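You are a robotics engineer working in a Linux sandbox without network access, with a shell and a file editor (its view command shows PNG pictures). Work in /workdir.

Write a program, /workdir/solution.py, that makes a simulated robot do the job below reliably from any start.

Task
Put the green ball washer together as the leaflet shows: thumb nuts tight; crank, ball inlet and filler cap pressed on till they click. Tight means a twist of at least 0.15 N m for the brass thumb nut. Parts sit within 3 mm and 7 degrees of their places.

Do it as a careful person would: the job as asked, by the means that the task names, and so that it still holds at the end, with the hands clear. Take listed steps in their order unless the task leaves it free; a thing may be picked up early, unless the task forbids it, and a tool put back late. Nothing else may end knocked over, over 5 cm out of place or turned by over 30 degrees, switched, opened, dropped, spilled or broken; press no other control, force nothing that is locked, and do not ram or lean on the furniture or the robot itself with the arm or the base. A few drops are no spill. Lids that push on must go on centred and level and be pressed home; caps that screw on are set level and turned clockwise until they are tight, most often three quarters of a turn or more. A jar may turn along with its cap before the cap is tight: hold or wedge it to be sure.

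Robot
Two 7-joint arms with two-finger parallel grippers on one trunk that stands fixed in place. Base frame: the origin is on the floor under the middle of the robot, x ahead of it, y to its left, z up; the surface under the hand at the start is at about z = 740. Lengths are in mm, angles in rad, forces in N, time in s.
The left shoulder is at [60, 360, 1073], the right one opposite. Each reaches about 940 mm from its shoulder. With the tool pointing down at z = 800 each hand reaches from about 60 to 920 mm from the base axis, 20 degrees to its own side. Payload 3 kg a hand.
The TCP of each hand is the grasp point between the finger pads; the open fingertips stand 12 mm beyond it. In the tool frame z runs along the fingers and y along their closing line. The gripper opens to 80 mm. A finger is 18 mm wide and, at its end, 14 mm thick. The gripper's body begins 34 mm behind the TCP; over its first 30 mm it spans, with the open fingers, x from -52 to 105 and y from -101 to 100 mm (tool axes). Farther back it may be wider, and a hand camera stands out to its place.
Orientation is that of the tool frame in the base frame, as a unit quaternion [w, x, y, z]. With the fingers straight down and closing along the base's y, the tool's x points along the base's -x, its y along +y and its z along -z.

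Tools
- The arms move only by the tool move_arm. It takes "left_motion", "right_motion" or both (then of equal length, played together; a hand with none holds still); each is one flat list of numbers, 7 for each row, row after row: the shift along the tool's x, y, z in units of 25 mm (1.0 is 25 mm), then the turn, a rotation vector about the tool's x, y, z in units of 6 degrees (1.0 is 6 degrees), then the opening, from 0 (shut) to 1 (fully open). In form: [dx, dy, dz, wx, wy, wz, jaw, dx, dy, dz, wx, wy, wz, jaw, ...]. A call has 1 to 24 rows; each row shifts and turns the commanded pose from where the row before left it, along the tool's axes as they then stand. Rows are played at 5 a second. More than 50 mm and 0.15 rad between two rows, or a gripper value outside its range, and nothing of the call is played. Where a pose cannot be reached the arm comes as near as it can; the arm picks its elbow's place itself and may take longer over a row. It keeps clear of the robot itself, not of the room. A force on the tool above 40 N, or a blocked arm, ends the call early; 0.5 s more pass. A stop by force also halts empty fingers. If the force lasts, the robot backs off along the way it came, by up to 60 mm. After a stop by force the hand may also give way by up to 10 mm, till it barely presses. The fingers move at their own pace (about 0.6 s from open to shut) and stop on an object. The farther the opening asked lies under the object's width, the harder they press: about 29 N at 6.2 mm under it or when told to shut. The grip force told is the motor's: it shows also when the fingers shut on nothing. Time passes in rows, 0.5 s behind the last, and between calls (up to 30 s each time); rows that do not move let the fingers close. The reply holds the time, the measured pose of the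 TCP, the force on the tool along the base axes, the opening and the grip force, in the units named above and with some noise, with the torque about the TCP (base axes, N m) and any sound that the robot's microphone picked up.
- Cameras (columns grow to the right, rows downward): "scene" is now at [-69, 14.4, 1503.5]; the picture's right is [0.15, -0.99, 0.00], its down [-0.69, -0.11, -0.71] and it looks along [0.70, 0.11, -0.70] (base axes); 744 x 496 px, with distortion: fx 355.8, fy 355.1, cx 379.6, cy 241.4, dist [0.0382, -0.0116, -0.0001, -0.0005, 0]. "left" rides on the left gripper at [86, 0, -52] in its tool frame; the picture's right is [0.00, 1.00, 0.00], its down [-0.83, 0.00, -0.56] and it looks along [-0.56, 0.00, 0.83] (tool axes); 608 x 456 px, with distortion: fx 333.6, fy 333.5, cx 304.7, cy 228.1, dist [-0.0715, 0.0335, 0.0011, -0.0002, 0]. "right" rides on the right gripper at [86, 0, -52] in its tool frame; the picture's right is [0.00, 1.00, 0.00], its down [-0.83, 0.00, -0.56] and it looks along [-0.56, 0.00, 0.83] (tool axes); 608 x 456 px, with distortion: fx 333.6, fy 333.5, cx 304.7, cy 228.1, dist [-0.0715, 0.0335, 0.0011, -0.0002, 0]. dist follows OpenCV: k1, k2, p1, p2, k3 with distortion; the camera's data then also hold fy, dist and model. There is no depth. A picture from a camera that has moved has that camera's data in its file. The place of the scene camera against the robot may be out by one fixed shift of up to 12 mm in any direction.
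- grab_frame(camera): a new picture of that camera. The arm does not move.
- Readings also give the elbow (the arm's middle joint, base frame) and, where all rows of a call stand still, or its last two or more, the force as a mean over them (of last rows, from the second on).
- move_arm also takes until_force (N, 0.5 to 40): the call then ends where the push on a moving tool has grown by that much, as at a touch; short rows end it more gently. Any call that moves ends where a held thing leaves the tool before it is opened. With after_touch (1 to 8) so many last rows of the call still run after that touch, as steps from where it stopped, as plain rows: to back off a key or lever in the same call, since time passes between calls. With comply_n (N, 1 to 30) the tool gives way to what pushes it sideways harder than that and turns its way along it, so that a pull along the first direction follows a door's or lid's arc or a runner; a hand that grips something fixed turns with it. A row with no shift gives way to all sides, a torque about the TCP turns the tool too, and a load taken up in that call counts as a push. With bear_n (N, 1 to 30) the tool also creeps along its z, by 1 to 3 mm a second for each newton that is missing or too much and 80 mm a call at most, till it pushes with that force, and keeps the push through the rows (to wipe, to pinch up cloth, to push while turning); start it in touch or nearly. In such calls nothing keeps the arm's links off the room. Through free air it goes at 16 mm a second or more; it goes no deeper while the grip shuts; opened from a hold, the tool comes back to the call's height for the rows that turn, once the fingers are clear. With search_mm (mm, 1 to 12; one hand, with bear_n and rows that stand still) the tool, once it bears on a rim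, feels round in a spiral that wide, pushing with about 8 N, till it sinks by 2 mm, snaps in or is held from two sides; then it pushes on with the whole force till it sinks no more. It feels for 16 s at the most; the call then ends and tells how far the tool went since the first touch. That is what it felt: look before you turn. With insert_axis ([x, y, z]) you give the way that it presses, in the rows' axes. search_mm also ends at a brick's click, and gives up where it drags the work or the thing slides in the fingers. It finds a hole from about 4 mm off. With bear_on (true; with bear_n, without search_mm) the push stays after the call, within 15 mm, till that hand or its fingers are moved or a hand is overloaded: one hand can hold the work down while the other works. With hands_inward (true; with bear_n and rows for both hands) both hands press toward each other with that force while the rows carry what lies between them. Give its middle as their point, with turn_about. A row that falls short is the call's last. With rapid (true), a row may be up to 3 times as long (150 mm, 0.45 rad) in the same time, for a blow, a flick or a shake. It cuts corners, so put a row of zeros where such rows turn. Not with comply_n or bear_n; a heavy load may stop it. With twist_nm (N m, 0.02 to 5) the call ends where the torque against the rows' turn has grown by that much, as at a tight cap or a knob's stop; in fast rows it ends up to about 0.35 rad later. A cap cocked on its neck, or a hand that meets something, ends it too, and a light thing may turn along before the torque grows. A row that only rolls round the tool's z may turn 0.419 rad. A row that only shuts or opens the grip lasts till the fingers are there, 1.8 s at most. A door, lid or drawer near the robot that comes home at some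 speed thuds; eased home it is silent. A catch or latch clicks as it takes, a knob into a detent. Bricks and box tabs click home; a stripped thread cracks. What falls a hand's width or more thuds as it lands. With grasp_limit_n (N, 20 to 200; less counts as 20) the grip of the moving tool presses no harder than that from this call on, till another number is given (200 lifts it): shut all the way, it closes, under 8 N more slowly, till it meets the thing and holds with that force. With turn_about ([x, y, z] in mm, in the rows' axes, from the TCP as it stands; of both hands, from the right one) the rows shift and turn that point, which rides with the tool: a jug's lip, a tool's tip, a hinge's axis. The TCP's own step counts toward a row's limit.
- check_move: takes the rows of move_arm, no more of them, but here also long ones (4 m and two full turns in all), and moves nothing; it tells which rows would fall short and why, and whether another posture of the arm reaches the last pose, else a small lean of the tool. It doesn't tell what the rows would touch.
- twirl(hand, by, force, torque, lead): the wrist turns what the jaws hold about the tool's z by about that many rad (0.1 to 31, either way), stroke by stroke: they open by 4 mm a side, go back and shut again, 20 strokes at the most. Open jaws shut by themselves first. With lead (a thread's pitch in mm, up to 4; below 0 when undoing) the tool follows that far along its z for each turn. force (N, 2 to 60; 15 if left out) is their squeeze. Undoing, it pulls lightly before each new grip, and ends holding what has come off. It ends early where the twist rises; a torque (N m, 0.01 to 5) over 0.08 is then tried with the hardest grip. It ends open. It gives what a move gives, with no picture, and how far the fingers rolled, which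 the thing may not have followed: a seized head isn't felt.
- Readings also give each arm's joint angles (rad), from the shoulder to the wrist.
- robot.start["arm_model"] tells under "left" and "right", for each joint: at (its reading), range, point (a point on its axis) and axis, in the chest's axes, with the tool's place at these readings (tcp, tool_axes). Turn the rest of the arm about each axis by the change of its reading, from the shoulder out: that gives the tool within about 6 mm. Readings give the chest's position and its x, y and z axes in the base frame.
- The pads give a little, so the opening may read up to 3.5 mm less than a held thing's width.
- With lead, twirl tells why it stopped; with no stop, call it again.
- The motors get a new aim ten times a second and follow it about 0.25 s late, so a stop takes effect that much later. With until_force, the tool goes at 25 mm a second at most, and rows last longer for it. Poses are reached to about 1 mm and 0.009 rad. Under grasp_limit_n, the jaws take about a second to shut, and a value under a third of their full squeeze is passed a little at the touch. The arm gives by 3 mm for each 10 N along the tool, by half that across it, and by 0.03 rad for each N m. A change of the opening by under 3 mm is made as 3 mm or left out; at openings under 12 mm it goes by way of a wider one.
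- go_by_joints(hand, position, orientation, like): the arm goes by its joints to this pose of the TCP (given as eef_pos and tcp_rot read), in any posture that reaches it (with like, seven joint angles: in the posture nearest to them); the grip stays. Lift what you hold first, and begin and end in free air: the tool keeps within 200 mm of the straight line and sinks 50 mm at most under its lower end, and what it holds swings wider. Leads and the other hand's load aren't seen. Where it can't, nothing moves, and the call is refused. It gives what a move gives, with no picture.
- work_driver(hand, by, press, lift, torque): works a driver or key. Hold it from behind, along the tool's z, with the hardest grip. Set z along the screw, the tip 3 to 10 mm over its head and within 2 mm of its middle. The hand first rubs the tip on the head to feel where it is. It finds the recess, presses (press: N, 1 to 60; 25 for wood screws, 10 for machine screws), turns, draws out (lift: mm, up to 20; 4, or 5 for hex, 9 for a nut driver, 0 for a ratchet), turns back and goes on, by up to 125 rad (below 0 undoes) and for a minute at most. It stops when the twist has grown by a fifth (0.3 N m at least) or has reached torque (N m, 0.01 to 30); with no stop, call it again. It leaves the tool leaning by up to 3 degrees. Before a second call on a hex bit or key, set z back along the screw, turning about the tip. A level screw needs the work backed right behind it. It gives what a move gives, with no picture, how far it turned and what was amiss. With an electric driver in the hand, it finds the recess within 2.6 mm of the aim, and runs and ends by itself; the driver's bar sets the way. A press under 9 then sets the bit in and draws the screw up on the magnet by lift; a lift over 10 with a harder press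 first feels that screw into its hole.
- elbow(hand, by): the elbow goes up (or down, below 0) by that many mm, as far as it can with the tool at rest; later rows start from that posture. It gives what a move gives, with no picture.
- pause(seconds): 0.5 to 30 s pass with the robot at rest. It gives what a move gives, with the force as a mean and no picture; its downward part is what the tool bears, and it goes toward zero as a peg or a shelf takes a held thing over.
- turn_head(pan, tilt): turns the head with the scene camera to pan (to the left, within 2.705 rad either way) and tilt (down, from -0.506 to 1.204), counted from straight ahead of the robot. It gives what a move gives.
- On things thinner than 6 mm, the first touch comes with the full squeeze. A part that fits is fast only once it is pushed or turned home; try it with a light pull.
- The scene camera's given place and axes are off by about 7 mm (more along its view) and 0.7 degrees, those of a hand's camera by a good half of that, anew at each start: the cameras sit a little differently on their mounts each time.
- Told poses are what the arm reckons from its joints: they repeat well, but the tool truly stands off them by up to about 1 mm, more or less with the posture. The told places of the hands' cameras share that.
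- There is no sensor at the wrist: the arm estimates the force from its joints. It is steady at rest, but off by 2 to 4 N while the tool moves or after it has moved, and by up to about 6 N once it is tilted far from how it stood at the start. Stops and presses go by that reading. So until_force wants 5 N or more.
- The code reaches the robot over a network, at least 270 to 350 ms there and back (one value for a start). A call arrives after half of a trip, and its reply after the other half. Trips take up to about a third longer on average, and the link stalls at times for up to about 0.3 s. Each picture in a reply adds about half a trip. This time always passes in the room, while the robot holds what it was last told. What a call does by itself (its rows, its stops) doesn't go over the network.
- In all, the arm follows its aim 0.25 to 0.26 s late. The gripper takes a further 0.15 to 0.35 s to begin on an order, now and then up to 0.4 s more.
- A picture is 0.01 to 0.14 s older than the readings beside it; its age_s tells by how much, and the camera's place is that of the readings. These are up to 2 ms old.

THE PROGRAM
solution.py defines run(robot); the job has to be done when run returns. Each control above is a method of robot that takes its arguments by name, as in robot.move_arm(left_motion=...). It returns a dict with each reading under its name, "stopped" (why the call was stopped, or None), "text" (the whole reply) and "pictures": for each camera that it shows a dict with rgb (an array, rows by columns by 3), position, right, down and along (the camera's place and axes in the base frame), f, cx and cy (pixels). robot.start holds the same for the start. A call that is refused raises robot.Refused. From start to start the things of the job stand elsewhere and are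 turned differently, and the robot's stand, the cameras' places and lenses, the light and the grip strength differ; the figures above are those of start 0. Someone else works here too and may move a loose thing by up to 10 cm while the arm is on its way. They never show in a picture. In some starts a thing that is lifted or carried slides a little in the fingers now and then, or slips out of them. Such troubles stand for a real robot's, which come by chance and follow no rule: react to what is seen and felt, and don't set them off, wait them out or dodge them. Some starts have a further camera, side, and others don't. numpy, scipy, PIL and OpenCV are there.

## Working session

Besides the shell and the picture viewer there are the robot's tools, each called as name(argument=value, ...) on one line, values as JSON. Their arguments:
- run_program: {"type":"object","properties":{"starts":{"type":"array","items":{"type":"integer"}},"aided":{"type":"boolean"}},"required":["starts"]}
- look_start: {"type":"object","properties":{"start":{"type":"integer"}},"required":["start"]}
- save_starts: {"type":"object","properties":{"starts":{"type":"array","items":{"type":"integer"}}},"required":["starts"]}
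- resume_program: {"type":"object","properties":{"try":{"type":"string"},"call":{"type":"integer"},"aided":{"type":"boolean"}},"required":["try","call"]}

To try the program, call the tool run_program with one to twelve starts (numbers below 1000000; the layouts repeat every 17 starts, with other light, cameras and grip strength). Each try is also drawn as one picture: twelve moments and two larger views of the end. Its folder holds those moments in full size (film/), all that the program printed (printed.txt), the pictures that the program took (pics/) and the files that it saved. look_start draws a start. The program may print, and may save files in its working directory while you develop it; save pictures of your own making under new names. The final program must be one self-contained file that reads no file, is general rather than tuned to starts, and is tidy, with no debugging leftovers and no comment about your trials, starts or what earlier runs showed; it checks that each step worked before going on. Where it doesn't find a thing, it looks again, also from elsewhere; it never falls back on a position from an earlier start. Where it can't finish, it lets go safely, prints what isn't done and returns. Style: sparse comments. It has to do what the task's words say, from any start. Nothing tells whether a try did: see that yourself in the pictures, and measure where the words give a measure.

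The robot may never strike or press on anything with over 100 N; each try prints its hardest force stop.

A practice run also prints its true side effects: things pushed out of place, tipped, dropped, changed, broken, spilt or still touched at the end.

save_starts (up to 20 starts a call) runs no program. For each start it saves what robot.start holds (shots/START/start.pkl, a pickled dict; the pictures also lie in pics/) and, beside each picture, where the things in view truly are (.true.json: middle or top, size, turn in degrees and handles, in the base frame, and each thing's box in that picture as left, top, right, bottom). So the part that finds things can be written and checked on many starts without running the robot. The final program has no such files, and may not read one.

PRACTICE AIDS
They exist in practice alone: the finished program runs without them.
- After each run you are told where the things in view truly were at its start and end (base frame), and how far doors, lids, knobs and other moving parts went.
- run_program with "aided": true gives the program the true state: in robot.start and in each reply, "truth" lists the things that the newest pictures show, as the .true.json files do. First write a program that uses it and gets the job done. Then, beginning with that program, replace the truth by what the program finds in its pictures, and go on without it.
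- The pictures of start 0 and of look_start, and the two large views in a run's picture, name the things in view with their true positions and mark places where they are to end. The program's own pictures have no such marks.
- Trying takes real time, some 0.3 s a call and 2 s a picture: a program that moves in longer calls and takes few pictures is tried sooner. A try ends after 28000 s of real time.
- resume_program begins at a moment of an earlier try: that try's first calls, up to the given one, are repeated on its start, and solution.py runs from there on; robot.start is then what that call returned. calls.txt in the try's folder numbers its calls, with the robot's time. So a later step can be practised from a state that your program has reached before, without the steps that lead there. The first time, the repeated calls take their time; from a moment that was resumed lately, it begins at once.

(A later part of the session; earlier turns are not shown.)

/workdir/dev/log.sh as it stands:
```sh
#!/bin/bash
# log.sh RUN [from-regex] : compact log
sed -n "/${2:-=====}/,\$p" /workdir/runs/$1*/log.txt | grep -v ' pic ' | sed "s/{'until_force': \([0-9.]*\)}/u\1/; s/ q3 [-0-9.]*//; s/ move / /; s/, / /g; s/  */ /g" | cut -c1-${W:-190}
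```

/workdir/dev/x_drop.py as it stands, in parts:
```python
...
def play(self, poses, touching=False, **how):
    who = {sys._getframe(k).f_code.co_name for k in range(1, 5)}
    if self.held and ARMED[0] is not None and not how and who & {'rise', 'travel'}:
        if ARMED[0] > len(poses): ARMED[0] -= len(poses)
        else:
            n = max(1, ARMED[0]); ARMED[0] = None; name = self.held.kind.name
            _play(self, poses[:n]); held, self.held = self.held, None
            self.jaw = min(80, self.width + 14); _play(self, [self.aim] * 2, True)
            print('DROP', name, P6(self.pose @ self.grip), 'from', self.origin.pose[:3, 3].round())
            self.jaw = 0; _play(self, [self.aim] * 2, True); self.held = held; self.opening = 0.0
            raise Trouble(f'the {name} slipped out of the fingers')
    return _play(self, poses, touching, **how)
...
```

```bash
cd /workdir; cat src/h_plan.py
```

```text
# ---------------------------------------------------------------- planning

REGRIP = 14.0    # what setting a part down on the way costs, in the units of Chain.solve

# A way to have a hand on a part: its cost, the part's pose at rest, the tool's pose, and whether that is in the seat.
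Way = namedtuple('Way', 'cost pose tool seated')
Plan = namedtuple('Plan', 'cost thing arm grip start stop')


def room_for(bench, tool, opening, cloud, drop=0.0):
    """How much higher than a pose the hand must stop to have room, and the gap that is left."""
    hand = bare_hand(round(opening))
    for rise in np.arange(0, drop + 1, 2.0):
        gap = hand.clearance(shift(z=rise) @ tool, cloud, bench.level - 2, 12)
        if gap > 2.2 and (gap > 3.5 or rise > drop - 2):
            return rise, min(gap, *(hand.clearance(shift(z=rise + up) @ tool, cloud, bench.level, 12) for up in (15, 40)))
    return 0.0, 0.0


def leaning(solid, pose, tool):
    """The tool's pose with the part on one edge, so that the tool stands a little straighter and the part still settles right."""
    middle = shift(*apply(pose, solid.middle))
    lean = middle @ turn(rad(9) * unit(np.cross(Z, tool[:3, 2]))) @ inv(middle)
    return shift(z=apply(pose, solid.corners)[:, 2].min() - apply(lean @ pose, solid.corners)[:, 2].min()) @ lean @ tool


def ways_to(bench, kind, pose, cloud, grips, seat=None, putting=False):
    """For each arm and grip, the cheapest way to have the hand on a part at a pose."""
    cloud = cloud[np.linalg.norm(cloud[:, :2] - pose[:2, 3], axis=1) < 350]
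    options = []
    for part in [pose @ T for T in (seat.turns if seat else kind.alike)]:
        for grip in grips:
            tool = part @ grip.pose
            if tool[2, 2] < -0.5 and abs(tool[2, 1]) < 0.2 and (not grip.skewed or part[2, :3] @ grip.up > 0.99):
                options.append((grip, Way(grip.cost / 2, part, tool, seat is not None)))
                if putting and tool[2, 2] > -0.76 and not grip.skewed:
                    options.append((grip, Way(grip.cost / 2 + 3, part, leaning(kind.solid, part, tool), False)))
    ways, rooms = {}, {}
    arms = bench.arms[1:] if seat and kind is CRANK else bench.arms
    for arm in arms if options else ():
        q, costs = arm.chain.solve([shift(z=up) @ way.tool for _, way in options for up in (0, 90)])
        q, costs = q.reshape(-1, 2, 7), costs.reshape(-1, 2).max(1)
        for k in np.argsort(costs):
            grip, way = options[k]
            known = ways[arm, grip].cost if (arm, grip) in ways else np.inf
            if way.cost + costs[k] < known:
                if k not in rooms:
                    rooms[k] = room_for(bench, way.tool, grip.width + (6 if seat else 12), cloud, seat.drop if seat else 0)
                rise, gap = rooms[k]
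                cost = way.cost + costs[k] + 0.4 * rise + 0.5 * max(0, 8 - gap) + bench.shunned[arm, grip]
                if gap > 2 and cost < known:
                    wrist = arm.chain.clearance(q[k], cloud - rise * Z)
                    cost += 0.4 * max(0, 28 - wrist)
                    if wrist > 10 and cost < known:
                        ways[arm, grip] = way._replace(cost=cost)
    return ways


def open_places(bench, cloud, toward, room):
    """Places among the parts, where there is surely table, with room from a cloud; the most open and handy first."""
    ground = np.array(bench.ground)
    grid = np.stack(np.meshgrid(*(np.arange(a, b, 20) for a, b in zip(ground.min(0), ground.max(0)))), -1).reshape(-1, 2)
    grid = grid[Delaunay(ground).find_simplex(grid) >= 0]
    low, high = (cKDTree(points[:, :2]).query(grid)[0] for points in (cloud, cloud[cloud[:, 2] > bench.level + 45]))
    merit = np.minimum(low, 70) + np.minimum(high, 110) - 0.25 * np.linalg.norm(grid - toward[:2], axis=1) - 0.2 * grid[:, 0]
    return [np.r_[grid[k], bench.level] for k in np.argsort(-merit) if low[k] > room]


def free_spots(bench, thing, cloud, toward, count=5):
    spots = []
    for place in open_places(bench, cloud, toward, min(thing.kind.solid.radius, 35) + 18):
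        if len(spots) < count and bench.on_table(place, -30) and all(np.linalg.norm(place[:2] - other) > 70 for other in spots):
            spots.append(place[:2])
    return spots


def stopovers(bench, thing, toward, stands):
    """Poses in which a part could be set down on the way."""
    kind, cloud = thing.kind, bench.cloud(thing)
    if bench.place is not None:
        cloud = np.r_[cloud, apply(bench.place, TUB.solid.cloud)]
    others = cKDTree(cloud)
    poses = [shift(x, y, bench.level) @ rz(yaw) @ shift(*-apply(stand.pose, kind.solid.middle)[:2]) @ stand.pose
             for x, y in free_spots(bench, thing, cloud, toward)
             for stand in stands if stand.rest is None for yaw in kind.headings(stand.pose, 45)]
    return [pose for pose in poses if others.query(apply(pose, kind.solid.cloud[::4]))[0].min() > 18]


def cheapest(thing, here, onward):
    plans = [Plan(way.cost + onward[key].cost, thing, *key, way, onward[key]) for key, way in here.items() if key in onward]
    return min(plans, key=lambda plan: plan.cost, default=Plan(np.inf, *[None] * 5))


def by_stopovers(bench, thing, there, toward, thorough):
    """The first carry of the cheapest way to a seat on which a part is set down and taken anew."""
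    kind, cloud, onward = thing.kind, bench.cloud(thing), dict(there)
    here = ways_to(bench, kind, thing.pose, cloud, [*kind.grips, *kind.spare, *kind.skewed])
    grips = [grip for _, grip in [*there, *sorted(here, key=lambda key: here[key].cost)[:40]]]
    grips = list(dict.fromkeys(grips + [grip for grip in [*kind.grips, *kind.spare] if thorough]))
    poses = stopovers(bench, thing, toward, kind.stands if thorough else kind.stands[:1]) if here else []
    stops = [ways_to(bench, kind, pose, cloud, grips, putting=True) for pose in poses]
    for ways in stops * 3:
        flat = {key: way for key, way in ways.items() if np.allclose(way.tool, way.pose @ key[1].pose)}
        rest = REGRIP + cheapest(thing, flat, onward).cost
        for key, way in ways.items():
            if way.cost + rest < (onward[key].cost if key in onward else np.inf):
                onward[key] = way._replace(cost=way.cost + rest)
    return cheapest(thing, here, onward)


def plan_for(bench, seat):
    """The next carry on the best way from the table to a seat, or None."""
    kind, goal = seat.kind, bench.tub.pose @ seat.pose
    strays = [thing for thing in bench.loose(kind) if thing is seat.thing or bench.on_lid(thing.middle, 0)]
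    things = strays or bench.loose(kind)
    there = ways_to(bench, kind, goal, bench.cloud(*strays), kind.grips, seat)
    plans = [cheapest(thing, ways_to(bench, kind, thing.pose, bench.cloud(thing), kind.grips), there) for thing in things]
    for thorough, enough in ((False, 2 * REGRIP), (True, 1000)):
        if min(plan.cost for plan in plans) > enough:
            plans += [by_stopovers(bench, thing, there, goal[:3, 3], thorough) for thing in things]
    plan = min(plans, key=lambda plan: plan.cost)
    return plan if plan.thing else None


def passes(points, step, others):
    """Whether points can be slid by a step without meeting the others."""
    gaps = [others.query(points + part * step, distance_upper_bound=10)[0].min() for part in np.linspace(0, 1, 12)]
    return min(gaps[1:]) > min(6, gaps[0] - 1)


def way_out(bench, thing):
    """For a part that no hand can grip: an arm, the pose of its shut fingers on the part, and the step to drag it by."""
    cloud, body = bench.cloud(thing), apply(thing.pose, thing.kind.solid.cloud)
    top, others = body[body[:, 2] > body[:, 2].max() - 1].mean(0), cKDTree(cloud)
    tips = np.array(list(product((-9.5, 9.5), (-12, 12), [12])))
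    turns = [rz(yaw) @ rx(roll) @ ry(tilt) @ DOWN for yaw in range(0, 360, 20) for roll in spread(36, 12) for tilt in spread(60, 12)]
    tools = [placed(T, top - np.average(p, 0, np.exp(p[:, 2].min() - p[:, 2]))) for T in turns for p in [apply(T, tips)]]
    tools = [tool for tool in tools if tool[2, 2] < -0.5 and room_for(bench, tool, 0, cloud)[1] > 2]
    ways = [(cost + 10 * tool[2, 2], arm, tool, q) for arm in bench.arms if tools
            for tool, q, cost in zip(tools, *arm.chain.solve(tools)) if cost < np.inf and arm.chain.clearance(q, cloud) > 12]
    ways.sort(key=lambda way: way[0])
    for place in open_places(bench, cloud, top, 15):
        step = (place - top) * (1, 1, 0)
        if 30 < np.linalg.norm(step) < 160 and passes(body, step, others):
            for _, arm, tool, start in ways[:30]:
                path = [shift(*part * step) @ tool for part in np.linspace(1, 0, 8, endpoint=False)]
                if all(room_for(bench, T, 0, cloud)[1] > 2 for T in path):
                    q, costs = arm.chain.solve(path + [shift(z=70) @ tool])
                    if costs.max() < np.inf and np.abs(q - start).max() < 1.2 and arm.chain.clearance(q, cloud) > 12:
                        return arm, tool, step
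    return None


def slides_freely(bench, place):
    """Whether the washer can be dragged to a place without meeting anything or leaving the table."""
    points = np.concatenate([apply(t.pose, t.kind.solid.cloud) for t in bench.assembly()])
    others, step = cKDTree(bench.cloud(*bench.assembly())), (place - bench.tub.pose)[:3, 3]
    return passes(points, step, others) and place[0, 3] > np.min(bench.ground, 0)[0] + 55


def better_place(bench, seat):
    """A place for the washer from which it does not bar the way to a part, or None."""
    if bench.place is None:
        bench.place = bench.tub.pose
    for ahead in (-45, -95, 45):
        place = bench.place @ shift(ahead)
        if distance(place, bench.tub.pose) > 15 and slides_freely(bench, place):
            step = shift(*(place - bench.tub.pose)[:3, 3])
            bench.move_washer(step)
            plan = plan_for(bench, seat)
            bench.move_washer(inv(step))
            if plan:
                return place
    return None


def swing_of(bench, arm, tool, nut):
    """How far, either way from now, the hand can go round a nut, given the tool's pose for each angle."""
    turns = spread(240, 10)
    poses = [tool(turned) for turned in turns]
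    q, cost = arm.chain.solve(poses)
    cloud, ends = bench.cloud(nut), []
    for step in (1, -1):
        k = len(turns) // 2
        while (0 <= k + step < len(turns) and np.isfinite(cost[k + step]) and np.abs(q[k + step] - q[k]).max() < 0.4
               and bare_hand(30).clearance(poses[k + step], cloud, bench.level) > 1.5
               and arm.chain.clearance(q[k + step], cloud) > 18):
            k += step
        ends.append(turns[k])
    extra = max(0, ends[0] - ends[1] - 240) / 2
    return max(0, ends[0] - extra), min(0, ends[1] + extra)
```

```bash
cd /workdir; cat src/i_job.py
```

```text
# ---------------------------------------------------------------- handling parts

class Job:
    def __init__(self, robot):
        self.bench = Bench(robot)
        self.seats = leaflet_order()

    def prepare(self):
        bench = self.bench
        bench.find_fixtures()
        for arm in bench.arms[::-1]:
            bench.calibrate(arm)
            bench.survey(arm, 0, 2)
        for arm in bench.arms:
            bench.survey(arm, 2, None)

    def home(self, seat, out=0.0):
        return self.bench.tub.pose @ shift(*out * seat.way) @ seat.pose

    # ------------------------------------------------------------ taking and leaving

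    def fetch(self, plan):
        """Looks closely at a plan's part and picks it up. Tells whether it was still there."""
        bench, arm, grip, kind = self.bench, plan.arm, plan.grip, plan.thing.kind
        hover = shift(z=max(45, bench.level + CLEAR + 16 - plan.start.tool[2, 3])) @ plan.start.tool
        arm.jaw = min(80, grip.width + 12)
        bench.travel(arm, hover)
        expected, seen = plan.thing.middle, bench.observe(arm)
        if plan.thing in bench.things and plan.thing not in seen:
            raise Trouble(f'the {kind.name} is hidden from the hand')
        thing = next((t for t in seen if t.kind is kind and np.linalg.norm(t.middle - expected) < 10), None)
        pose = thing and kind.nearest(thing.pose, plan.start.pose)
        if thing is None or angle(pose, plan.start.pose) > 12:
            return False
        tool = pose @ grip.pose
        cloud = bench.cloud(thing)
        if room_for(bench, tool, arm.jaw, cloud)[1] < 1.5 or not arm.wrist_passes(cloud, (hover - tool)[2, 3]):
            raise Trouble(f'there is no room to take the {kind.name}')
        arm.move(placed(tool, (*tool[:2, 3], arm.aim[2, 3])), 30)
        low = apply(tool, arm.hand.corners)[:, 2].min() < bench.level + 1.6
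        if arm.feel(shift(z=3 * low) @ tool, 10) > 3:
            arm.move(hover, 40)
            raise Trouble(f'the hand met something at the {kind.name}')
        if low:
            arm.feel(shift(z=-2) @ tool, 6, 5)
        arm.set_jaw(0)
        if not (8 if grip.skewed else grip.width - 5) < arm.opening < grip.width + 3:
            arm.set_jaw(grip.width + 12)
            arm.move(hover, 40)
            raise Trouble(f'the fingers missed the {kind.name}')
        held = inv(arm.pose) @ pose
        arm.held, arm.grip, thing.state = thing, between(held, placed(inv(grip.pose), held[:3, 3]), 0.5), 'held'
        arm.grip[1, 3] = inv(grip.pose)[1, 3]
        arm.width, arm.least = grip.width, 2 if grip.skewed else 0.7 * grip.width - 1
        arm.origin, arm.first_look = Way(0, pose, arm.aim, False), None
        if plan.stop.seated:
            self.check_grip(arm, bench.look(arm))
        arm.rise(hover[2, 3] + 25 - arm.aim[2, 3])
        if plan.stop.seated:
            self.check_grip(arm, bench.look(arm))
        return True

    def check_grip(self, arm, view):
        """Measures how the held part sits in the fingers. Its height in them is known, unless it has slid."""
        thing, solid, tool = arm.held, arm.held.kind.solid, inv(arm.mount)
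        up, was = inv(view.pose)[:3, 2], tool @ arm.grip
        about = pose_of(apply(was, solid.middle), np.c_[np.cross(tool[:3, 1], up), tool[:3, 1], up])

        def fit(move, slack):
            T, share = fit_pose(view, thing, about @ move @ inv(about) @ was, slack, (7, 5, 3, 2, 2), about @ move)
            return share + likeness(view, thing, solid, T), T

        # The heavy roller sags in the fingers, and a plate that is held by its edges is not squared up by them.
        sag, skew = 1.5 if thing.kind is ROLLER else 0.03, 2 if thing.kind in (PAD, SIGN) else 0.3
        score, T = fit(UPRIGHT, (1.5, 0.3, sag, 0.3, 0.5, skew))
        arm.first_look = arm.first_look or score
        moved = np.linalg.norm(apply(T, solid.middle) - about[:3, 3])
        if score < arm.first_look - 0.15 or score != arm.first_look and moved > 0.8:
            slid = [fit(shift(z=-slide) @ ry(swing), (0.3, 0.3, 2, 0.3, 3, 0.3)) for slide in range(0, 19, 3) for swing in (0, -8, 8)]
            score, T = max([(score, T), *slid], key=lambda f: f[0])
            print('   SLID', P6(inv(about) @ T @ inv(was) @ about), round(score, 2), 'first', round(arm.first_look, 2))  #dbg
            note(view, thing, T, 'slid')  #dbg
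            if score < 0.7 * arm.first_look or angle(T, was) > 10:
                raise Trouble(f'the {thing.kind.name} has shifted in the fingers')
        arm.grip = arm.mount @ T
        view.blockers[-1] = (thing, solid, T)

    def let_go(self, arm, pose, state):
        thing, arm.held = arm.held, None
        if thing.rest and pose is not arm.origin.pose:
            self.bench.leave_rest(thing)
        thing.pose, thing.state, thing.range = pose, state, np.inf

    def set_down(self, arm, way):
        bench, kind = self.bench, arm.held.kind
        bench.travel(arm, shift(z=CLEAR + 10) @ way.tool)
        if way is not arm.origin:
            bench.observe(arm)
            if arm.hand.clearance(shift(z=3) @ way.tool, bench.cloud(), -np.inf) < 1:
                raise Trouble(f'there is no room to set the {kind.name} down')
        arm.feel(shift(z=3) @ way.tool, 10)
        arm.feel(shift(z=-4) @ arm.aim, 6, 5)
        self.let_go(arm, way.pose, 'loose')
        arm.set_jaw(arm.width + 12)
        arm.rise(CLEAR)
        if kind.stands[0].pose[2, :3] @ way.pose[2, :3] < 0.9 or kind.stands[0].rest:
            bench.upset.add(kind)

    def tidy(self, seat=None):
        """Clears up after a step that went wrong: notes where a part slipped out, or puts it back."""
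        bench = self.bench
        for arm in bench.arms:
            if arm.held and not arm.lost_grip():
                arm.origin = arm.origin._replace(tool=arm.origin.pose @ inv(arm.grip))
                self.set_down(arm, arm.origin)
            elif arm.held:
                thing = arm.held
                self.let_go(arm, arm.pose @ arm.grip, 'seated')
                arm.rise(30)
                if seat and seat.way[2] and np.linalg.norm((thing.middle - apply(self.home(seat), thing.kind.solid.middle))[:2]) < 6:
                    thing.pose, seat.thing, seat.arm = self.home(seat), thing, arm
                else:
                    bench.lose(thing)

    def drag_out(self, thing):
        """Slides a part out of a tight corner under the fingertips; tells whether there was a way to."""
        way = way_out(self.bench, thing)
        if way is None:
            return False
        arm, tool, step = way
        print('DRAG', arm.name, P6(tool @ DOWN), step)  #dbg
        arm.jaw = 0
        self.bench.travel(arm, shift(z=8) @ tool)
        arm.feel(shift(z=-4) @ tool, 8, 5)
        start = arm.pose
        arm.feel(shift(z=-1.5) @ arm.aim, 15, 5)
        arm.feel(shift(*step - 2 * Z) @ tool, 20)
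        thing.pose = shift(*(arm.pose - start)[:2, 3]) @ thing.pose
        arm.rise(CLEAR)
        return True

    def shove(self, place):
        """Drags the washer to a place by its rim or, once that is covered, by the lid's block or the ball inlet."""
        bench = self.bench
        handles = [(way.cost, *key, inv(bench.tub.pose) @ way.tool) for t in bench.assembly() if t.kind in (TUB, LID, INLET)
                   for key, way in ways_to(bench, t.kind, t.pose, bench.cloud(t), t.kind.grips).items()]
        if not handles:
            raise Trouble('there is no hold on the washer')
        _, arm, grip, hold = min(handles, key=lambda handle: handle[0])
        bench.refind_washer(arm)
        arm.jaw = min(80, grip.width + 12)
        bench.travel(arm, bench.tub.pose @ hold)
        arm.set_jaw(0)
        start = arm.pose
        if arm.opening > 2:
            step = (place - bench.tub.pose)[:3, 3]
            arm.feel(shift(*step + 5 * unit(step)) @ arm.aim, 36, 12)
        bench.move_washer(shift(*(arm.pose - start)[:2, 3]))
        arm.set_jaw(grip.width + 12)
        arm.rise(40)
        bench.refind_washer(arm)

    def put_washer_back(self):
        bench = self.bench
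        if bench.place is not None and distance(bench.tub.pose, bench.place) < 15:
            bench.place = None
        if bench.place is not None and slides_freely(bench, bench.place):
            self.shove(bench.place)
            return False
        return True

    # ------------------------------------------------------------ fitting

    def enter(self, arm, seat):
        """Brings the held part into its seat as far as it goes lightly; returns how far it is from home."""
        bench = self.bench
        way = bench.tub.pose[:3, :3] @ seat.way

        def tool(out, aside=0 * Z):
            return shift(*bench.tub.pose[:3, :3] @ aside) @ self.home(seat, out) @ inv(arm.grip)

        def left():
            return (arm.pose - tool(0))[:3, 3] @ way

        def lookout():
            return shift(z=70 * (1 - seat.way[2])) @ tool(seat.entry + 10)

        bench.travel(arm, lookout())
        for attempt in range(3):
            for _ in range(3):
                view = bench.look(arm)
                self.check_grip(arm, view)
                if seat.kind is not LID and not bench.track_washer(view, seat.pose[:3, 3]):
                    bench.refind_washer(arm)
                    bench.travel(arm, lookout())
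                elif distance(lookout(), arm.pose) > 2.5 or angle(lookout(), arm.pose) > 1.5:
                    arm.move(lookout(), 25)
                else:
                    break
            arm.line_up(tool(seat.entry + 3, seat.asides[seat.tries % len(seat.asides)]), way)
            seat.tries += 1
            rise = max(room_for(bench, tool(0), arm.width + 6, bench.cloud(), seat.drop)[0], seat.gap)
            goal = shift(*way * (rise - seat.entry - 3)) @ arm.aim
            near = shift(*9 * way) @ goal
            arm.play(line(arm.aim, near, 25) + line(near, goal, 10), touching=True, until_force=8)
            print('   rise', rise, 'left', round(left(), 1))  #dbg
            if left() > max(rise + 2.5, seat.short) and seat.kind is not ROLLER:
                arm.search(-way, 3 + attempt)
                print('   SEARCHED', (arm.pose - tool(0))[:3, 3])  #dbg
                arm.feel(shift(*way * (rise - left())) @ arm.aim, 8, 10)
            if left() < max(rise + 2.5, seat.short):
                return left()
            arm.move(shift(*way * (seat.entry + 10 - left())) @ arm.aim, 25)
        raise Trouble(f'the {seat.name} does not go in')

    def insert(self, arm, seat):
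        bench, arm.clicked = self.bench, False
        left = self.enter(arm, seat)
        if seat.kind is NUT and left < 2.5:
            arm.rise(seat.entry + 10)
            arm.grip, arm.origin = arm.grip @ NUT.flip, arm.origin._replace(pose=arm.origin.pose @ NUT.flip)
            raise Trouble('the thumb nut finds no thread, so it is upside down')
        if seat.kind is CRANK and not arm.clicked:
            self.squeeze_on(arm)
        elif seat.press and not arm.clicked:
            arm.feel(shift(z=-22) @ arm.aim, 25, 10)
            print('   pressed', (arm.pose @ arm.grip - self.home(seat))[:3, 3], arm.clicked)  #dbg
        seat.thing, seat.arm, seat.fast = arm.held, arm, seat.press and arm.clicked
        self.let_go(arm, self.home(seat), 'seated')
        if seat.kind is NUT and arm.pose[2, 2] < -0.998:
            seat.fast = self.screw(arm, seat, left)
        arm.set_jaw(arm.width + 6)
        arm.rise(seat.entry + 25 - left)

    def squeeze_on(self, arm):
        """Presses the held crank on while the left hand backs the far end of the axle, so that the tub stays."""
        bench, helper = self.bench, self.bench.arms[0]
        way = bench.tub.pose[:3, 1]
        back = bench.tub.pose @ shift(0, 61, 67.4) @ rz(90) @ ry(35) @ DOWN @ shift(-9, 0, -12)
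        helper.jaw = 0
        bench.travel(helper, shift(*9 * way) @ back, alone=False)
        helper.feel(shift(*-3 * way) @ back, 5, 8)
        for force in (16, 25, 33):
            if not arm.clicked:
                arm.feel(shift(*24 * way) @ arm.aim, force, 6)
                print('   pressed', force, (inv(bench.tub.pose) @ arm.pose @ arm.grip)[:3, 3], arm.clicked)  #dbg
        helper.move(shift(*9 * way) @ helper.aim, 25)
        helper.rise(70)
        if not arm.clicked:
            arm.feel(shift(*-28 * way) @ arm.aim, 30)
            raise Trouble('the crank does not click')

    def inspect(self, seat):
        """The pose in which a part is seen at its seat. That it sits wrongly is only believed from a second view."""
        bench, arm, thing, solid = self.bench, seat.arm, seat.thing, seat.kind.solid

        def fit(guess, doubt):
            T = view.local(guess)
            about = placed(view.local(bench.tub.pose), apply(T, solid.middle))
            T, share = fit_pose(view, thing, T, (*0.5 + 2.5 * np.abs(seat.way), 1, 1, 1), (5, 3, 2), about)
            return share + likeness(view, thing, solid, T) - doubt, view.pose @ T

        for yaw in (None, 0, 60, -60):
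            thing.pose = self.home(seat)
            if yaw is None or bench.stand_off(arm, thing.middle, 190, yaw):
                view = bench.look(arm)
                if not bench.track_washer(view, seat.pose[:3, 3]) and yaw == 0:
                    bench.refind_washer(arm)
                    continue
                fits = [fit(self.home(seat, out), 0.004 * out) for out in np.arange(0, max(seat.drop, seat.short) + 5, 4)]
                fits += [fit(bench.tub.pose @ seat.usual @ fault, 0.06) for fault in seat.faults]
                score, pose = max(fits, key=lambda f: f[0])
                if seat.kind is UPPER and UPPER in bench.upset:
                    pose = face_groove(view, thing, pose)
                note(view, thing, view.local(pose), 'seat')  #dbg
                print('   seated', round(score, 2), P6(inv(self.home(seat) @ shift(*solid.middle)) @ pose @ shift(*solid.middle)), seat.fast, np.round([f[0] for f in fits[len(fits) - len(seat.faults):]], 2))  #dbg
                if seat.fast or score > 1.3 and (yaw is not None or self.in_line(seat, pose)):
                    return pose
        bench.lose(thing)
        seat.thing = None
        raise Trouble(f'the {seat.name} is not in its seat')

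    def height(self, seat, pose):
        """How far out of its seat a part stands at a pose."""
        middle = seat.kind.solid.middle
        return (apply(pose, middle) - apply(self.home(seat), middle)) @ self.bench.tub.pose[:3, :3] @ seat.way

    def in_line(self, seat, pose):
        home = self.home(seat)
        return angle(seat.kind.nearest(pose, home), home) < 3.2 and self.height(seat, pose) > -3.3

    def secure(self, seat):
        """Sees that a part is home, pressing or turning it if need be. One that stays out counts as loose again."""
        fastened = seat.press or seat.kind is NUT
        for force in (28, 36, 0) if seat.press else (10, 15, 0):
            pose = self.inspect(seat)
            out, in_line = self.height(seat, pose), self.in_line(seat, pose)
            if seat.fast or in_line and out < 2.2 and not (fastened and force):
                seat.done = True
                return
            if not force or not in_line and not fastened or seat.kind is ROLLER:
                break
            if seat.kind is NUT:
                self.screw_on(seat, max(out, 0))
            else:
                self.push(seat, force, max(out, 0))
        seat.thing.pose, seat.thing.state = pose, 'loose'
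        raise Trouble(f'the {seat.name} does not sit right')

    def push(self, seat, force, out):
        """Presses a part home with the fingertips."""
        arm, thing = seat.arm, seat.thing
        corners = apply(thing.pose, seat.kind.solid.corners)
        top = corners[corners[:, 2] > corners[:, 2].max() - 0.5].mean(0)
        tool = placed(thing.pose @ inv(arm.grip), top) @ shift(z=-12)
        arm.jaw, arm.clicked = 41 if seat.kind is INLET else 0, False
        self.bench.travel(arm, shift(z=out + 12) @ tool)
        arm.feel(shift(z=-15 if seat.press else 0) @ tool, force, 10)
        print('   PUSHED', (arm.pose - tool)[:3, 3], arm.clicked)  #dbg
        seat.fast = seat.press and arm.clicked
        arm.rise(out + 32)
        arm.set_jaw(60)

    def screw_on(self, seat, high):
        """Takes hold of a nut that is on its stud, with the hand that suits best, and tightens it."""
        bench = self.bench
        ways = ways_to(bench, NUT, self.home(seat), bench.cloud(seat.thing), NUT.grips, seat)
        (arm, _), way = min(ways.items(), key=lambda item: item[1].cost)
        seat.arm, arm.jaw, arm.grip = arm, 32, inv(way.tool) @ self.home(seat)
        bench.travel(arm, shift(z=high + 18) @ way.tool)
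        bench.track_washer(bench.look(arm), seat.pose[:3, 3])
        arm.feel(self.home(seat, high) @ inv(arm.grip), 8)
        seat.fast = self.screw(arm, seat, high)
        arm.set_jaw(28)
        arm.rise(35)

    def screw(self, arm, seat, high):
        """Turns a nut down its stud, stroke by stroke; tells whether it got tight."""
        nut = arm.pose @ arm.grip
        axis, start = shift(*nut[:3, 3]), placed(arm.pose, (*arm.pose[:2, 3], (self.home(seat) @ inv(arm.grip))[2, 3]))

        def tool(turned, down):
            return shift(z=max(high - down, 1)) @ axis @ rz(turned) @ inv(axis) @ start

        def stroke(stop, step, lead):
            turns = np.linspace(now, stop, 1 + int(np.ceil(abs(stop - now) / step)))
            return [tool(turned, down + lead * (now - turned) / 360) for turned in turns]

        first, last = swing_of(self.bench, arm, lambda turned: tool(turned, high), seat.thing)
        print('   swing', first, last)  #dbg
        now, down, pries = 0, 0.0, 0
        while down < high + 3 and first - last >= 50 and pries < 2:
            if now - last < min(90, first - last):
                arm.jaw = 30
                if arm.play([arm.aim] + stroke(first, 21, 0)[1:], rapid=True):
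                    break
                now = first
            arm.jaw, stop = 0, last
            if down < high:
                stop = max(last, now - 360 * (high + 0.1 - down))
                if arm.play([arm.aim] + stroke(stop, 21, 1)[1:], touching=True, rapid=True):
                    break
            else:
                pries += self.count_pries(arm, stroke(stop, 11, 1), 2 - pries)
            if arm.opening < 15:
                return False
            now, down = stop, down + (now - stop) / 360
        return pries == 2

    @staticmethod
    def count_pries(arm, poses, most):
        """Turns on in small steps. Once a nut holds out against the full grip, each of its corners pries the fingers apart."""
        least, pries = np.inf, 0
        for pose in poses:
            if pries < most and least > 15:
                arm.play([pose], touching=True, rapid=True)
                print('      M', arm.moment[2], arm.opening)  #dbg
                pries, least = (pries + 1, arm.opening) if arm.opening > least + 0.5 else (pries, min(least, arm.opening))
        return pries

    # ------------------------------------------------------------ the whole job

    def make_way(self, seat):
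        """Moves the washer aside if that lets a hand get at a part; tells whether it did."""
        place = better_place(self.bench, seat)
        if place is not None:
            self.shove(place)
            self.bench.shunned.clear()
        return place is not None

    def carry(self, seat):
        """Takes a part to its seat, or one stage nearer to it."""
        bench = self.bench
        if seat.kind in bench.missing() and seat.searches < 2:
            bench.seek(seat.kind)
            seat.searches += seat.kind in bench.missing()
        if not bench.loose(seat.kind):
            raise (Trouble if seat.searches < 2 else Stuck)(f'no {seat.kind.name} was found')
        plan = plan_for(bench, seat)
        if (plan is None or plan.grip.skewed and bench.shunned.total() >= 8) and self.make_way(seat):
            return
        if plan is None:
            seat.dead_ends += 1
            if seat.dead_ends > 5 or seat.dead_ends > 1 and not any(self.drag_out(thing) for thing in bench.loose(seat.kind)):
                raise Stuck(f'there is no way to bring the {seat.kind.name} to its seat')
            bench.look_anew(seat.kind)
            return
        try:
            if plan.stop.seated:
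                seat.pose = inv(bench.tub.pose) @ plan.stop.pose
            # The lid in the hand hides the tub, which is therefore looked at before.
            if seat.kind is LID:
                bench.refind_washer(plan.arm)
            if self.fetch(plan):
                self.insert(plan.arm, seat) if plan.stop.seated else self.set_down(plan.arm, plan.stop)
        except Trouble:
            if not (plan.arm.held and plan.arm.lost_grip()):
                bench.shunned[plan.arm, plan.grip] += 4
            raise

    def install(self, seat):
        self.tidy(seat)
        if not (seat.thing and seat.thing.state == 'seated'):
            self.carry(seat)
        if seat.thing and seat.thing.state == 'seated':
            self.secure(seat)
        return seat.done

    def assemble(self):
        if not keep_trying(self.prepare, 3):
            raise Stuck('the table could not be surveyed')
        for seat in self.seats:
            self.bench.shunned.clear()
            if not keep_trying(lambda: self.install(seat), 24):
                raise Stuck(f'the {seat.name} could not be fitted')
            keep_trying(self.put_washer_back, 2)

    def lay_down(self, arm):
        """Lowers a part that cannot be put back till it rests on whatever is below, and lets go."""
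        lowest = apply(arm.aim @ arm.grip, arm.held.kind.solid.corners)[:, 2].min()
        arm.feel(shift(z=self.bench.level - lowest) @ arm.aim, 6)
        self.let_go(arm, arm.pose @ arm.grip, 'loose')
        arm.set_jaw(arm.width + 12)
        arm.rise(CLEAR)

    def withdraw(self):
        keep_trying(self.tidy, 2)
        for arm in self.bench.arms:
            if arm.held:
                self.lay_down(arm)
        keep_trying(self.put_washer_back, 2)
        for arm in self.bench.arms:
            self.bench.park(arm)


def keep_trying(step, tries):
    """Runs a step till it neither meets trouble nor returns False; tells whether it got through."""
    for _ in range(tries):
        try:
            if step() is not False:
                return True
        except (Trouble, ValueError, cv2.error) as trouble:
            print(f'Trouble: {trouble}.')
            if not isinstance(trouble, Trouble): print('!!', traceback.format_exc()[-900:])  #dbg
    return False


def run(robot):
    job = Job(robot)
    try:
        job.assemble()
    except Stuck as stuck:
        print(f'Stopped: {stuck}.')
    keep_trying(job.withdraw, 3)
    undone = [seat.name for seat in job.seats if not seat.done]
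    unsure = [seat.name for seat in job.seats if seat.done and (seat.press or seat.kind is NUT) and not seat.fast]
    if undone:
        print('Not fitted: ' + ', '.join(undone) + '.')
    if unsure:
        print('In place, but not felt tight or heard to click: ' + ', '.join(unsure) + '.')
    if not undone and not unsure:
        print('Done: the ball washer is put together.')
```

```bash
cd /workdir; for r in runs/03[1348]_*; do echo "$(basename $r) $(grep -h 'TROUBLES\|Not fitted' $r/printed.txt | tr '\n' ' ' | sed 's/slipped out of the fingers/SLIP/g; s/the //g' | cut -c1-230)"; done
```

```text
031_start115 
031_start117 
031_start118 Not fitted ['near left thumb nut', 'far left thumb nut', 'far right thumb nut', 'filler cap', 'ball inlet', 'sign'] unsure [] TROUBLES ['upper bearing SLIP', 'near left thumb nut is not in its seat', 'near left thumb nut is not in
031_start119 Not fitted ['near brush pad', 'right lower bearing', 'left lower bearing', 'roller', 'right upper bearing', 'left upper bearing', 'crank', 'lid', 'near right thumb nut', 'near left thumb nut', 'far left thumb nut', 'far right thum
031_start120 Not fitted [] unsure [] TROUBLES ['there is no room to take upper bearing', 'lid does not go in', 'thumb nut SLIP'] {'STOPOVER': 1, 'SEARCHED': 11, 'PUSHED': 1, 'SLID': 2, 'LOST': 2} 
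031_start121 Not fitted [] unsure [] TROUBLES ['upper bearing SLIP', 'lid SLIP', 'lid SLIP'] {'STOPOVER': 3, 'SEARCHED': 7, 'SLID': 6} 
031_start122 Not fitted ['far right thumb nut', 'filler cap', 'ball inlet', 'sign'] unsure [] TROUBLES ['fingers missed thumb nut', 'far right thumb nut is not in its seat', 'thumb nut SLIP', 'thumb nut SLIP', 'there is no room to take thumb n
031_start123 Not fitted [] unsure [] TROUBLES ['fingers missed thumb nut'] {'STOPOVER': 2, 'SEARCHED': 4, 'SLID': 1, 'LOST': 1} 
031_start124 Not fitted ['near right thumb nut', 'near left thumb nut', 'far left thumb nut', 'far right thumb nut', 'filler cap', 'ball inlet', 'sign'] unsure [] TROUBLES ['fingers missed lower bearing', 'there is no room to take lower bearin
031_start125 Not fitted [] unsure [] TROUBLES ['ball inlet SLIP'] {'STOPOVER': 3, 'SEARCHED': 6, 'SLID': 3, 'LOST': 3} 
031_start126 Not fitted [] unsure [] TROUBLES [] {'STOPOVER': 2, 'SEARCHED': 8, 'SLID': 3} 
031_start127 Not fitted ['far left thumb nut', 'far right thumb nut', 'filler cap', 'ball inlet', 'sign'] unsure [] TROUBLES ['there is no room to take brush pad', 'thumb nut SLIP', 'thumb nut SLIP', 'thumb nut SLIP', 'thumb nut SLIP', 'thumb 
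033_start114 Not fitted ['right upper bearing', 'left upper bearing', 'crank', 'lid', 'near right thumb nut', 'near left thumb nut', 'far left thumb nut', 'far right thumb nut', 'filler cap', 'ball inlet', 'sign'] unsure [] TROUBLES [] {'STOPO
033_start128 Not fitted ['right upper bearing', 'left upper bearing', 'crank', 'lid', 'near right thumb nut', 'near left thumb nut', 'far left thumb nut', 'far right thumb nut', 'filler cap', 'ball inlet', 'sign'] unsure [] TROUBLES [] {'STOPO
033_start132 Not fitted ['right upper bearing', 'left upper bearing', 'crank', 'lid', 'near right thumb nut', 'near left thumb nut', 'far left thumb nut', 'far right thumb nut', 'filler cap', 'ball inlet', 'sign'] unsure [] TROUBLES ['fingers 
033_start137 Not fitted ['right upper bearing', 'left upper bearing', 'crank', 'lid', 'near right thumb nut', 'near left thumb nut', 'far left thumb nut', 'far right thumb nut', 'filler cap', 'ball inlet', 'sign'] unsure [] TROUBLES ['roller d
033_start141 Not fitted ['right upper bearing', 'left upper bearing', 'crank', 'lid', 'near right thumb nut', 'near left thumb nut', 'far left thumb nut', 'far right thumb nut', 'filler cap', 'ball inlet', 'sign'] unsure [] TROUBLES [] {'STOPO
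033_start142 Not fitted ['right upper bearing', 'left upper bearing', 'crank', 'lid', 'near right thumb nut', 'near left thumb nut', 'far left thumb nut', 'far right thumb nut', 'filler cap', 'ball inlet', 'sign'] unsure [] TROUBLES ['fingers 
033_start143 Not fitted ['right upper bearing', 'left upper bearing', 'crank', 'lid', 'near right thumb nut', 'near left thumb nut', 'far left thumb nut', 'far right thumb nut', 'filler cap', 'ball inlet', 'sign'] unsure [] TROUBLES [] {'STOPO
033_start144 Not fitted ['right upper bearing', 'left upper bearing', 'crank', 'lid', 'near right thumb nut', 'near left thumb nut', 'far left thumb nut', 'far right thumb nut', 'filler cap', 'ball inlet', 'sign'] unsure [] TROUBLES ['there is
033_start146 Not fitted ['right upper bearing', 'left upper bearing', 'crank', 'lid', 'near right thumb nut', 'near left thumb nut', 'far left thumb nut', 'far right thumb nut', 'filler cap', 'ball inlet', 'sign'] unsure [] TROUBLES ['sign SLI
033_start147 Not fitted ['right upper bearing', 'left upper bearing', 'crank', 'lid', 'near right thumb nut', 'near left thumb nut', 'far left thumb nut', 'far right thumb nut', 'filler cap', 'ball inlet', 'sign'] unsure [] TROUBLES ['fingers 
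033_start150 Not fitted ['right upper bearing', 'left upper bearing', 'crank', 'lid', 'near right thumb nut', 'near left thumb nut', 'far left thumb nut', 'far right thumb nut', 'filler cap', 'ball inlet', 'sign'] unsure [] TROUBLES [] {'STOPO
033_start152 Not fitted ['right upper bearing', 'left upper bearing', 'crank', 'lid', 'near right thumb nut', 'near left thumb nut', 'far left thumb nut', 'far right thumb nut', 'filler cap', 'ball inlet', 'sign'] unsure [] TROUBLES [] {'SEARC
034_start130 Not fitted ['roller', 'right upper bearing', 'left upper bearing', 'crank', 'lid', 'near right thumb nut', 'near left thumb nut', 'far left thumb nut', 'far right thumb nut', 'filler cap', 'ball inlet', 'sign'] unsure [] TROUBLES 
034_start131 Not fitted [] unsure [] TROUBLES [] {'STOPOVER': 3, 'SHOVE': 2, 'SEARCHED': 9, 'SLID': 3} 
034_start133 Not fitted [] unsure [] TROUBLES ['fingers missed lower bearing'] {'STOPOVER': 1, 'SEARCHED': 5, 'LOST': 1} 
034_start138 Not fitted [] unsure ['far right thumb nut'] TROUBLES ['views of tub do not agree', 'thumb nut SLIP'] {'STOPOVER': 3, 'SEARCHED': 5, 'PUSHED': 1, 'SLID': 4} 
034_start140 Not fitted [] unsure [] TROUBLES ['fingers missed lower bearing'] {'STOPOVER': 3, 'SEARCHED': 3, 'SLID': 2, 'LOST': 2} 
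034_start145 Not fitted [] unsure [] TROUBLES [] {'STOPOVER': 2, 'SEARCHED': 4, 'SLID': 2} 
034_start149 Not fitted ['left lower bearing', 'roller', 'right upper bearing', 'left upper bearing', 'crank', 'lid', 'near right thumb nut', 'near left thumb nut', 'far left thumb nut', 'far right thumb nut', 'filler cap', 'ball inlet', 'sign
034_start151 Not fitted [] unsure [] TROUBLES ['fingers missed lower bearing'] {'STOPOVER': 3, 'SEARCHED': 6, 'LOST': 1} 
034_start153 Not fitted [] unsure [] TROUBLES ['fingers missed lower bearing', 'there is no room to take lower bearing', 'thumb nut SLIP', 'thumb nut SLIP'] {'STOPOVER': 3, 'SEARCHED': 5, 'SLID': 2, 'LOST': 1} 
034_start154 Not fitted ['near brush pad', 'right lower bearing', 'left lower bearing', 'roller', 'right upper bearing', 'left upper bearing', 'crank', 'lid', 'near right thumb nut', 'near left thumb nut', 'far left thumb nut', 'far right thum
034_start156 Not fitted [] unsure [] TROUBLES [] {'STOPOVER': 1, 'SEARCHED': 2, 'SLID': 2} 
034_start158 Not fitted ['left upper bearing', 'crank', 'lid', 'near right thumb nut', 'near left thumb nut', 'far left thumb nut', 'far right thumb nut', 'filler cap', 'ball inlet', 'sign'] unsure [] TROUBLES ['upper bearing SLIP', 'no free w
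038_start204 far brush pad:ok28 | near brush pad:ok68 | right lower bearing:ok29 | left lower bearing:ok46 | roller:FAIL92 | TROUBLES ['brush pad SLIP', 'brush pad SLIP', 'lower bearing SLIP', 'lower bearing SLIP', 'roller SLIP', 'no roller wa
038_start205 lid:ok32 | near right thumb nut:ok64 | far right thumb nut:ok100 | filler cap:ok68 | ball inlet:FAIL240 | sign:ok33 | TROUBLES ['lid SLIP', 'thumb nut SLIP', 'thumb nut SLIP', 'filler cap SLIP', 'ball inlet SLIP', 'sign SLIP'] {'S
038_start206 far brush pad:ok35 | near brush pad:ok46 | right lower bearing:ok33 | left lower bearing:ok30 | roller:ok29 | right upper bearing:ok31 | left upper bearing:ok73 | crank:ok37 | TROUBLES ['brush pad SLIP', 'brush pad SLIP', 'lower b
038_start207 lid:ok34 | near right thumb nut:ok59 | far right thumb nut:ok71 | filler cap:ok36 | ball inlet:ok40 | sign:ok34 | TROUBLES ['lid SLIP', 'thumb nut SLIP', 'filler cap SLIP', 'fingers missed ball inlet', 'ball inlet SLIP', 'sign SLI
038_start208 TROUBLES ['views of tub do not agree', 'views of tub do not agree', 'views of tub do not agree'] {} 
038_start209 sign:ok48 | TROUBLES ['lid SLIP', 'thumb nut SLIP', 'thumb nut SLIP', 'filler cap SLIP', 'filler cap SLIP', 'ball inlet SLIP', 'sign SLIP', 'sign SLIP'] {'STOPOVER': 3, 'SLID': 3} 
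038_start210 far brush pad:ok31 | near brush pad:ok34 | right lower bearing:ok20 | left lower bearing:ok47 | roller:ok45 | right upper bearing:ok30 | left upper bearing:ok46 | crank:ok35 | TROUBLES ['brush pad SLIP', 'brush pad SLIP', 'lower b
038_start211 far brush pad:ok32 | near brush pad:ok73 | right lower bearing:ok86 | left lower bearing:ok51 | roller:ok50 | right upper bearing:ok34 | left upper bearing:ok51 | crank:ok37 | TROUBLES ['brush pad SLIP', 'brush pad SLIP', 'there i
038_start212 far brush pad:ok33 | near brush pad:ok35 | right lower bearing:ok33 | left lower bearing:ok60 | roller:ok33 | right upper bearing:ok59 | left upper bearing:ok43 | crank:ok40 | TROUBLES ['brush pad SLIP', 'brush pad SLIP', 'lower b
038_start213 lid:ok32 | near right thumb nut:ok59 | far right thumb nut:ok66 | filler cap:ok66 | ball inlet:ok33 | sign:FAIL92 | TROUBLES ['lid SLIP', 'thumb nut SLIP', 'thumb nut SLIP', 'filler cap SLIP', 'ball inlet SLIP', 'sign SLIP', 'no s
038_start214 lid:ok36 | near right thumb nut:ok84 | far right thumb nut:ok102 | filler cap:ok65 | ball inlet:ok42 | sign:FAIL154 | TROUBLES ['lid SLIP', 'thumb nut SLIP', 'near right thumb nut is not in its seat', 'thumb nut SLIP', 'filler cap
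038_start215 far brush pad:ok30 | near brush pad:ok35 | right lower bearing:ok34 | left lower bearing:ok88 | roller:ok33 | right upper bearing:ok33 | left upper bearing:ok33 | crank:ok35 | TROUBLES ['brush pad SLIP', 'brush pad SLIP', 'lower b
```

```bash
cd /workdir; cat dev/x_drop.py; W=150 dev/log.sh 038_start205 '===== ball inlet' | grep -v '^ #.*g0.[0-9]' | head -60
```

```text
# practice only: let each part go once on its way, to try the recoveries
import random
PLANB = globals().get('PLANB')
ARMED = [None]; RNG = random.Random()
_play = Arm.play
def play(self, poses, touching=False, **how):
    who = {sys._getframe(k).f_code.co_name for k in range(1, 5)}
    if self.held and ARMED[0] is not None and not how and who & {'rise', 'travel'}:
        if ARMED[0] > len(poses): ARMED[0] -= len(poses)
        else:
            n = max(1, ARMED[0]); ARMED[0] = None; name = self.held.kind.name
            _play(self, poses[:n]); held, self.held = self.held, None
            self.jaw = min(80, self.width + 14); _play(self, [self.aim] * 2, True)
            print('DROP', name, P6(self.pose @ self.grip), 'from', self.origin.pose[:3, 3].round())
            self.jaw = 0; _play(self, [self.aim] * 2, True); self.held = held; self.opening = 0.0
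            raise Trouble(f'the {name} slipped out of the fingers')
    return _play(self, poses, touching, **how)
Arm.play = play
def work(j, spy):
    seed = int(abs(spy.start['right_eef_pos'][1]) * 10 + abs(spy.start['left_eef_pos'][0]) * 10); RNG.seed(seed + SALT)
    half = PLANB if PLANB is not None else RNG.random() < 0.5
    order = [8, 9, 12, 13, 14, 15] if half else list(range(8)); res = []; broken = False
    for i in order:
        s = j.seats[i]
        if s.done or broken and i in (4, 5, 6, 7, 9, 12, 13, 14, 15): continue
        print('=====', s.name); j.bench.shunned.clear(); ARMED[0] = RNG.randint(4, 26); n0 = spy.n
        try: ok = keep_trying(lambda: j.install(s), 24)
        except Stuck as e: print('Stuck', e); ok = False
        ARMED[0] = None; res.append(f"{s.name}:{'ok' if ok else 'FAIL'}{spy.n - n0}"); _print(res[-1], end=' | ')
        if not ok:
            keep_trying(j.tidy, 2); broken |= i in (2, 3, 4, 8)
            if any(a.held for a in j.bench.arms): break
        keep_trying(j.put_washer_back, 2)
        checkpoint(j, spy, f's{i}')
    keep_trying(j.withdraw, 3)
SALT = 0
===== ball inlet
PLAN ball inlet 0.4s cost 1.6 left w58 tool [619.1 384.0 764.8 | -0.0 -0.0 -0.0] -> [673.0 50.2 862.6 | -0.0 -0.0 -30.2]
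 spot ball inlet [619.5 386.8 756.3] up [0 0 1] yaw 0 0.88+0.77 vis 1.00 range 172 
 observe 0.1s +ball inlet 
 #306 718s l n1 [619.6 386.9 764.9] F[1.7 0.8 -0.7] o58.0 g29.8 
 fit ball inlet [-0.1 -0.0 -0.0 | -0.1 0.3 0.0] share 0.64 like 0.97
 #308 722s l n12 [619.9 387.3 866.9] F[1.2 -0.3 -1.3] o58.0 g30.4 
 fit ball inlet [-0.1 0.0 -0.0 | -0.0 0.1 0.0] share 0.63 like 0.97
 #310 725s l n9 [635.0 294.4 916.0] F[0.8 2.2 -0.8] o58.0 g30.2 
DROP ball inlet [634.5 294.6 891.6 | 0.0 0.6 -8.2] from [620. 387. 741.]
 #312 728s l n2 [634.9 294.5 915.7] F[1.6 1.3 -0.2] o0.0 g23.1 
Trouble: the ball inlet slipped out of the fingers.
 #313 730s l n5 [634.4 294.5 946.3] F[1.1 0.4 -1.3] o0.0 g23.3 
 spot ball inlet [582.1 317.7 756.3] up [ 0 0 -1] yaw 0 0.77+0.57 vis 1.00 range 239 next [0 0 1] 0.38+0.61
 observe 0.2s +ball inlet 
PLAN ball inlet 24.4s cost 48.7 left w58 STOPOVER tool [585.1 317.7 757.1 | 0.0 48.0 -0.0] -> [581.8 297.7 772.9 | -49.0 -20.3 -127.6]
 observe 0.1s inle1.5 
 #321 769s l n1 [584.5 317.2 755.4] F[2.9 2.4 3.6] o57.3 g29.8 
 #322 772s l n12 [583.5 317.2 866.1] F[2.2 1.6 2.0] o57.3 g29.9 
 #323 777s l n22 [582.2 297.6 867.7] F[0.8 2.8 0.7] o57.3 g29.8 
 observe 0.0s 
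 #325 782s l n19 [582.2 297.5 776.4] F[1.9 2.3 2.5] o57.3 g30.1 u10 
 #326 784s l n4 [582.0 297.5 772.5] F[1.6 3.1 2.3] o57.0 g29.8 u6 
PLAN ball inlet 4.9s cost 24.3 right w58 STOPOVER tool [577.5 293.5 772.9 | 16.5 -39.8 42.9] -> [564.1 -242.0 761.5 | -6.3 47.7 14.1]
 observe 0.6s LOST ball inlet [581.19 297.18 769.9 ]
 spot ball inlet [587.8 290.3 769.9] up [-1 0 0] yaw -135 0.91+0.71 vis 1.00 range 247 next [-1 0 0] 0.64+0.66
 observe 0.3s +ball inlet 
PLAN ball inlet 4.8s cost 24.2 right w58 STOPOVER tool [584.1 286.7 772.9 | 16.5 -39.8 43.1] -> [564.1 -242.0 761.5 | -6.3 47.7 14.1]
 observe 0.6s LOST ball inlet [587.75 290.33 769.9 ]
 spot ball inlet [587.6 290.8 769.9] up [-1 0 0] yaw -135 0.92+0.81 vis 1.00 range 243 next [-1 0 0] 0.64+0.62
 observe 0.3s 
 spot ball inlet [588.8 291.2 769.9] up [-1 0 0] yaw -136 0.93+0.86 vis 1.00 range 203 next [-1 0 0] 0.56+0.57
 observe 0.3s +ball inlet 
PLAN ball inlet 4.9s cost 24.3 right w58 STOPOVER tool [585.1 287.5 772.9 | 16.3 -39.8 42.4] -> [564.1 -242.0 761.5 | -6.3 47.7 14.1]
 observe 0.6s LOST ball inlet [588.8 291.17 769.9 ]
 spot ball inlet [588.1 290.4 769.9] up [-1 0 0] yaw -135 0.92+0.75 vis 1.00 range 243 next [-1 0 0] 0.63+0.57
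 observe 0.3s 
 spot ball inlet [588.9 291. 769.9] up [-1 0 0] yaw -136 0.93+0.86 vis 1.00 range 203 next [-1 0 0] 0.56+0.58
 observe 0.3s +ball inlet 
PLAN ball inlet 5.4s cost 24.3 right w58 STOPOVER tool [585.2 287.4 772.9 | 16.3 -39.8 42.4] -> [564.1 -242.0 761.5 | -6.3 47.7 14.1]
 observe 0.7s LOST ball inlet [588.91 291.01 769.9 ]
 spot ball inlet [587.4 289.5 769.9] up [-1 0 0] yaw -139 0.91+0.66 vis 1.00 range 243 next [-1 0 0] 0.64+0.60
 observe 0.4s 
 spot ball inlet [588.7 291.2 769.9] up [-1 0 0] yaw -135 0.93+0.87 vis 1.00 range 204 next [-1 0 0] 0.56+0.62
 observe 0.3s +ball inlet 
PLAN ball inlet 5.1s cost 24.3 right w58 STOPOVER tool [585.0 287.5 772.9 | 16.3 -39.8 42.6] -> [564.1 -242.0 761.5 | -6.3 47.7 14.1]
 observe 0.6s LOST ball inlet [588.68 291.17 769.9 ]
 spot ball inlet [587.4 290.9 769.9] up [-1 0 0] yaw -135 0.92+0.74 vis 1.00 range 243 next [-1 0 0] 0.86+0.38
 observe 0.3s 
 spot ball inlet [588.8 291.2 769.9] up [-1 0 0] yaw -135 0.93+0.86 vis 1.00 range 203 next [-1 0 0] 0.56+0.61
 observe 0.3s +ball inlet 
PLAN ball inlet 4.9s cost 24.3 right w58 STOPOVER tool [585.1 287.5 772.9 | 16.3 -39.8 42.5] -> [564.1 -242.0 761.5 | -6.3 47.7 14.1]
 observe 0.6s LOST ball inlet [588.76 291.16 769.9 ]
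 spot ball inlet [588.3 290.5 769.9] up [-1 0 0] yaw -135 0.92+0.71 vis 1.00 range 243 next [-1 0 0] 0.64+0.60
 observe 0.3s 
 spot ball inlet [589. 291.4 769.9] up [-1 0 0] yaw -135 0.93+0.86 vis 1.00 range 203 next [-1 0 0] 0.56+0.58
 observe 0.3s +ball inlet 
PLAN ball inlet 4.7s cost 24.3 right w58 STOPOVER tool [585.3 287.8 772.9 | 16.3 -39.8 42.5] -> [564.1 -242.0 761.5 | -6.3 47.7 14.1]
 observe 0.6s LOST ball inlet [588.95 291.38 769.9 ]
 spot ball inlet [587.7 290.5 769.9] up [-1 0 0] yaw -135 0.92+0.74 vis 1.00 range 244 next [-1 0 0] 0.64+0.64
```

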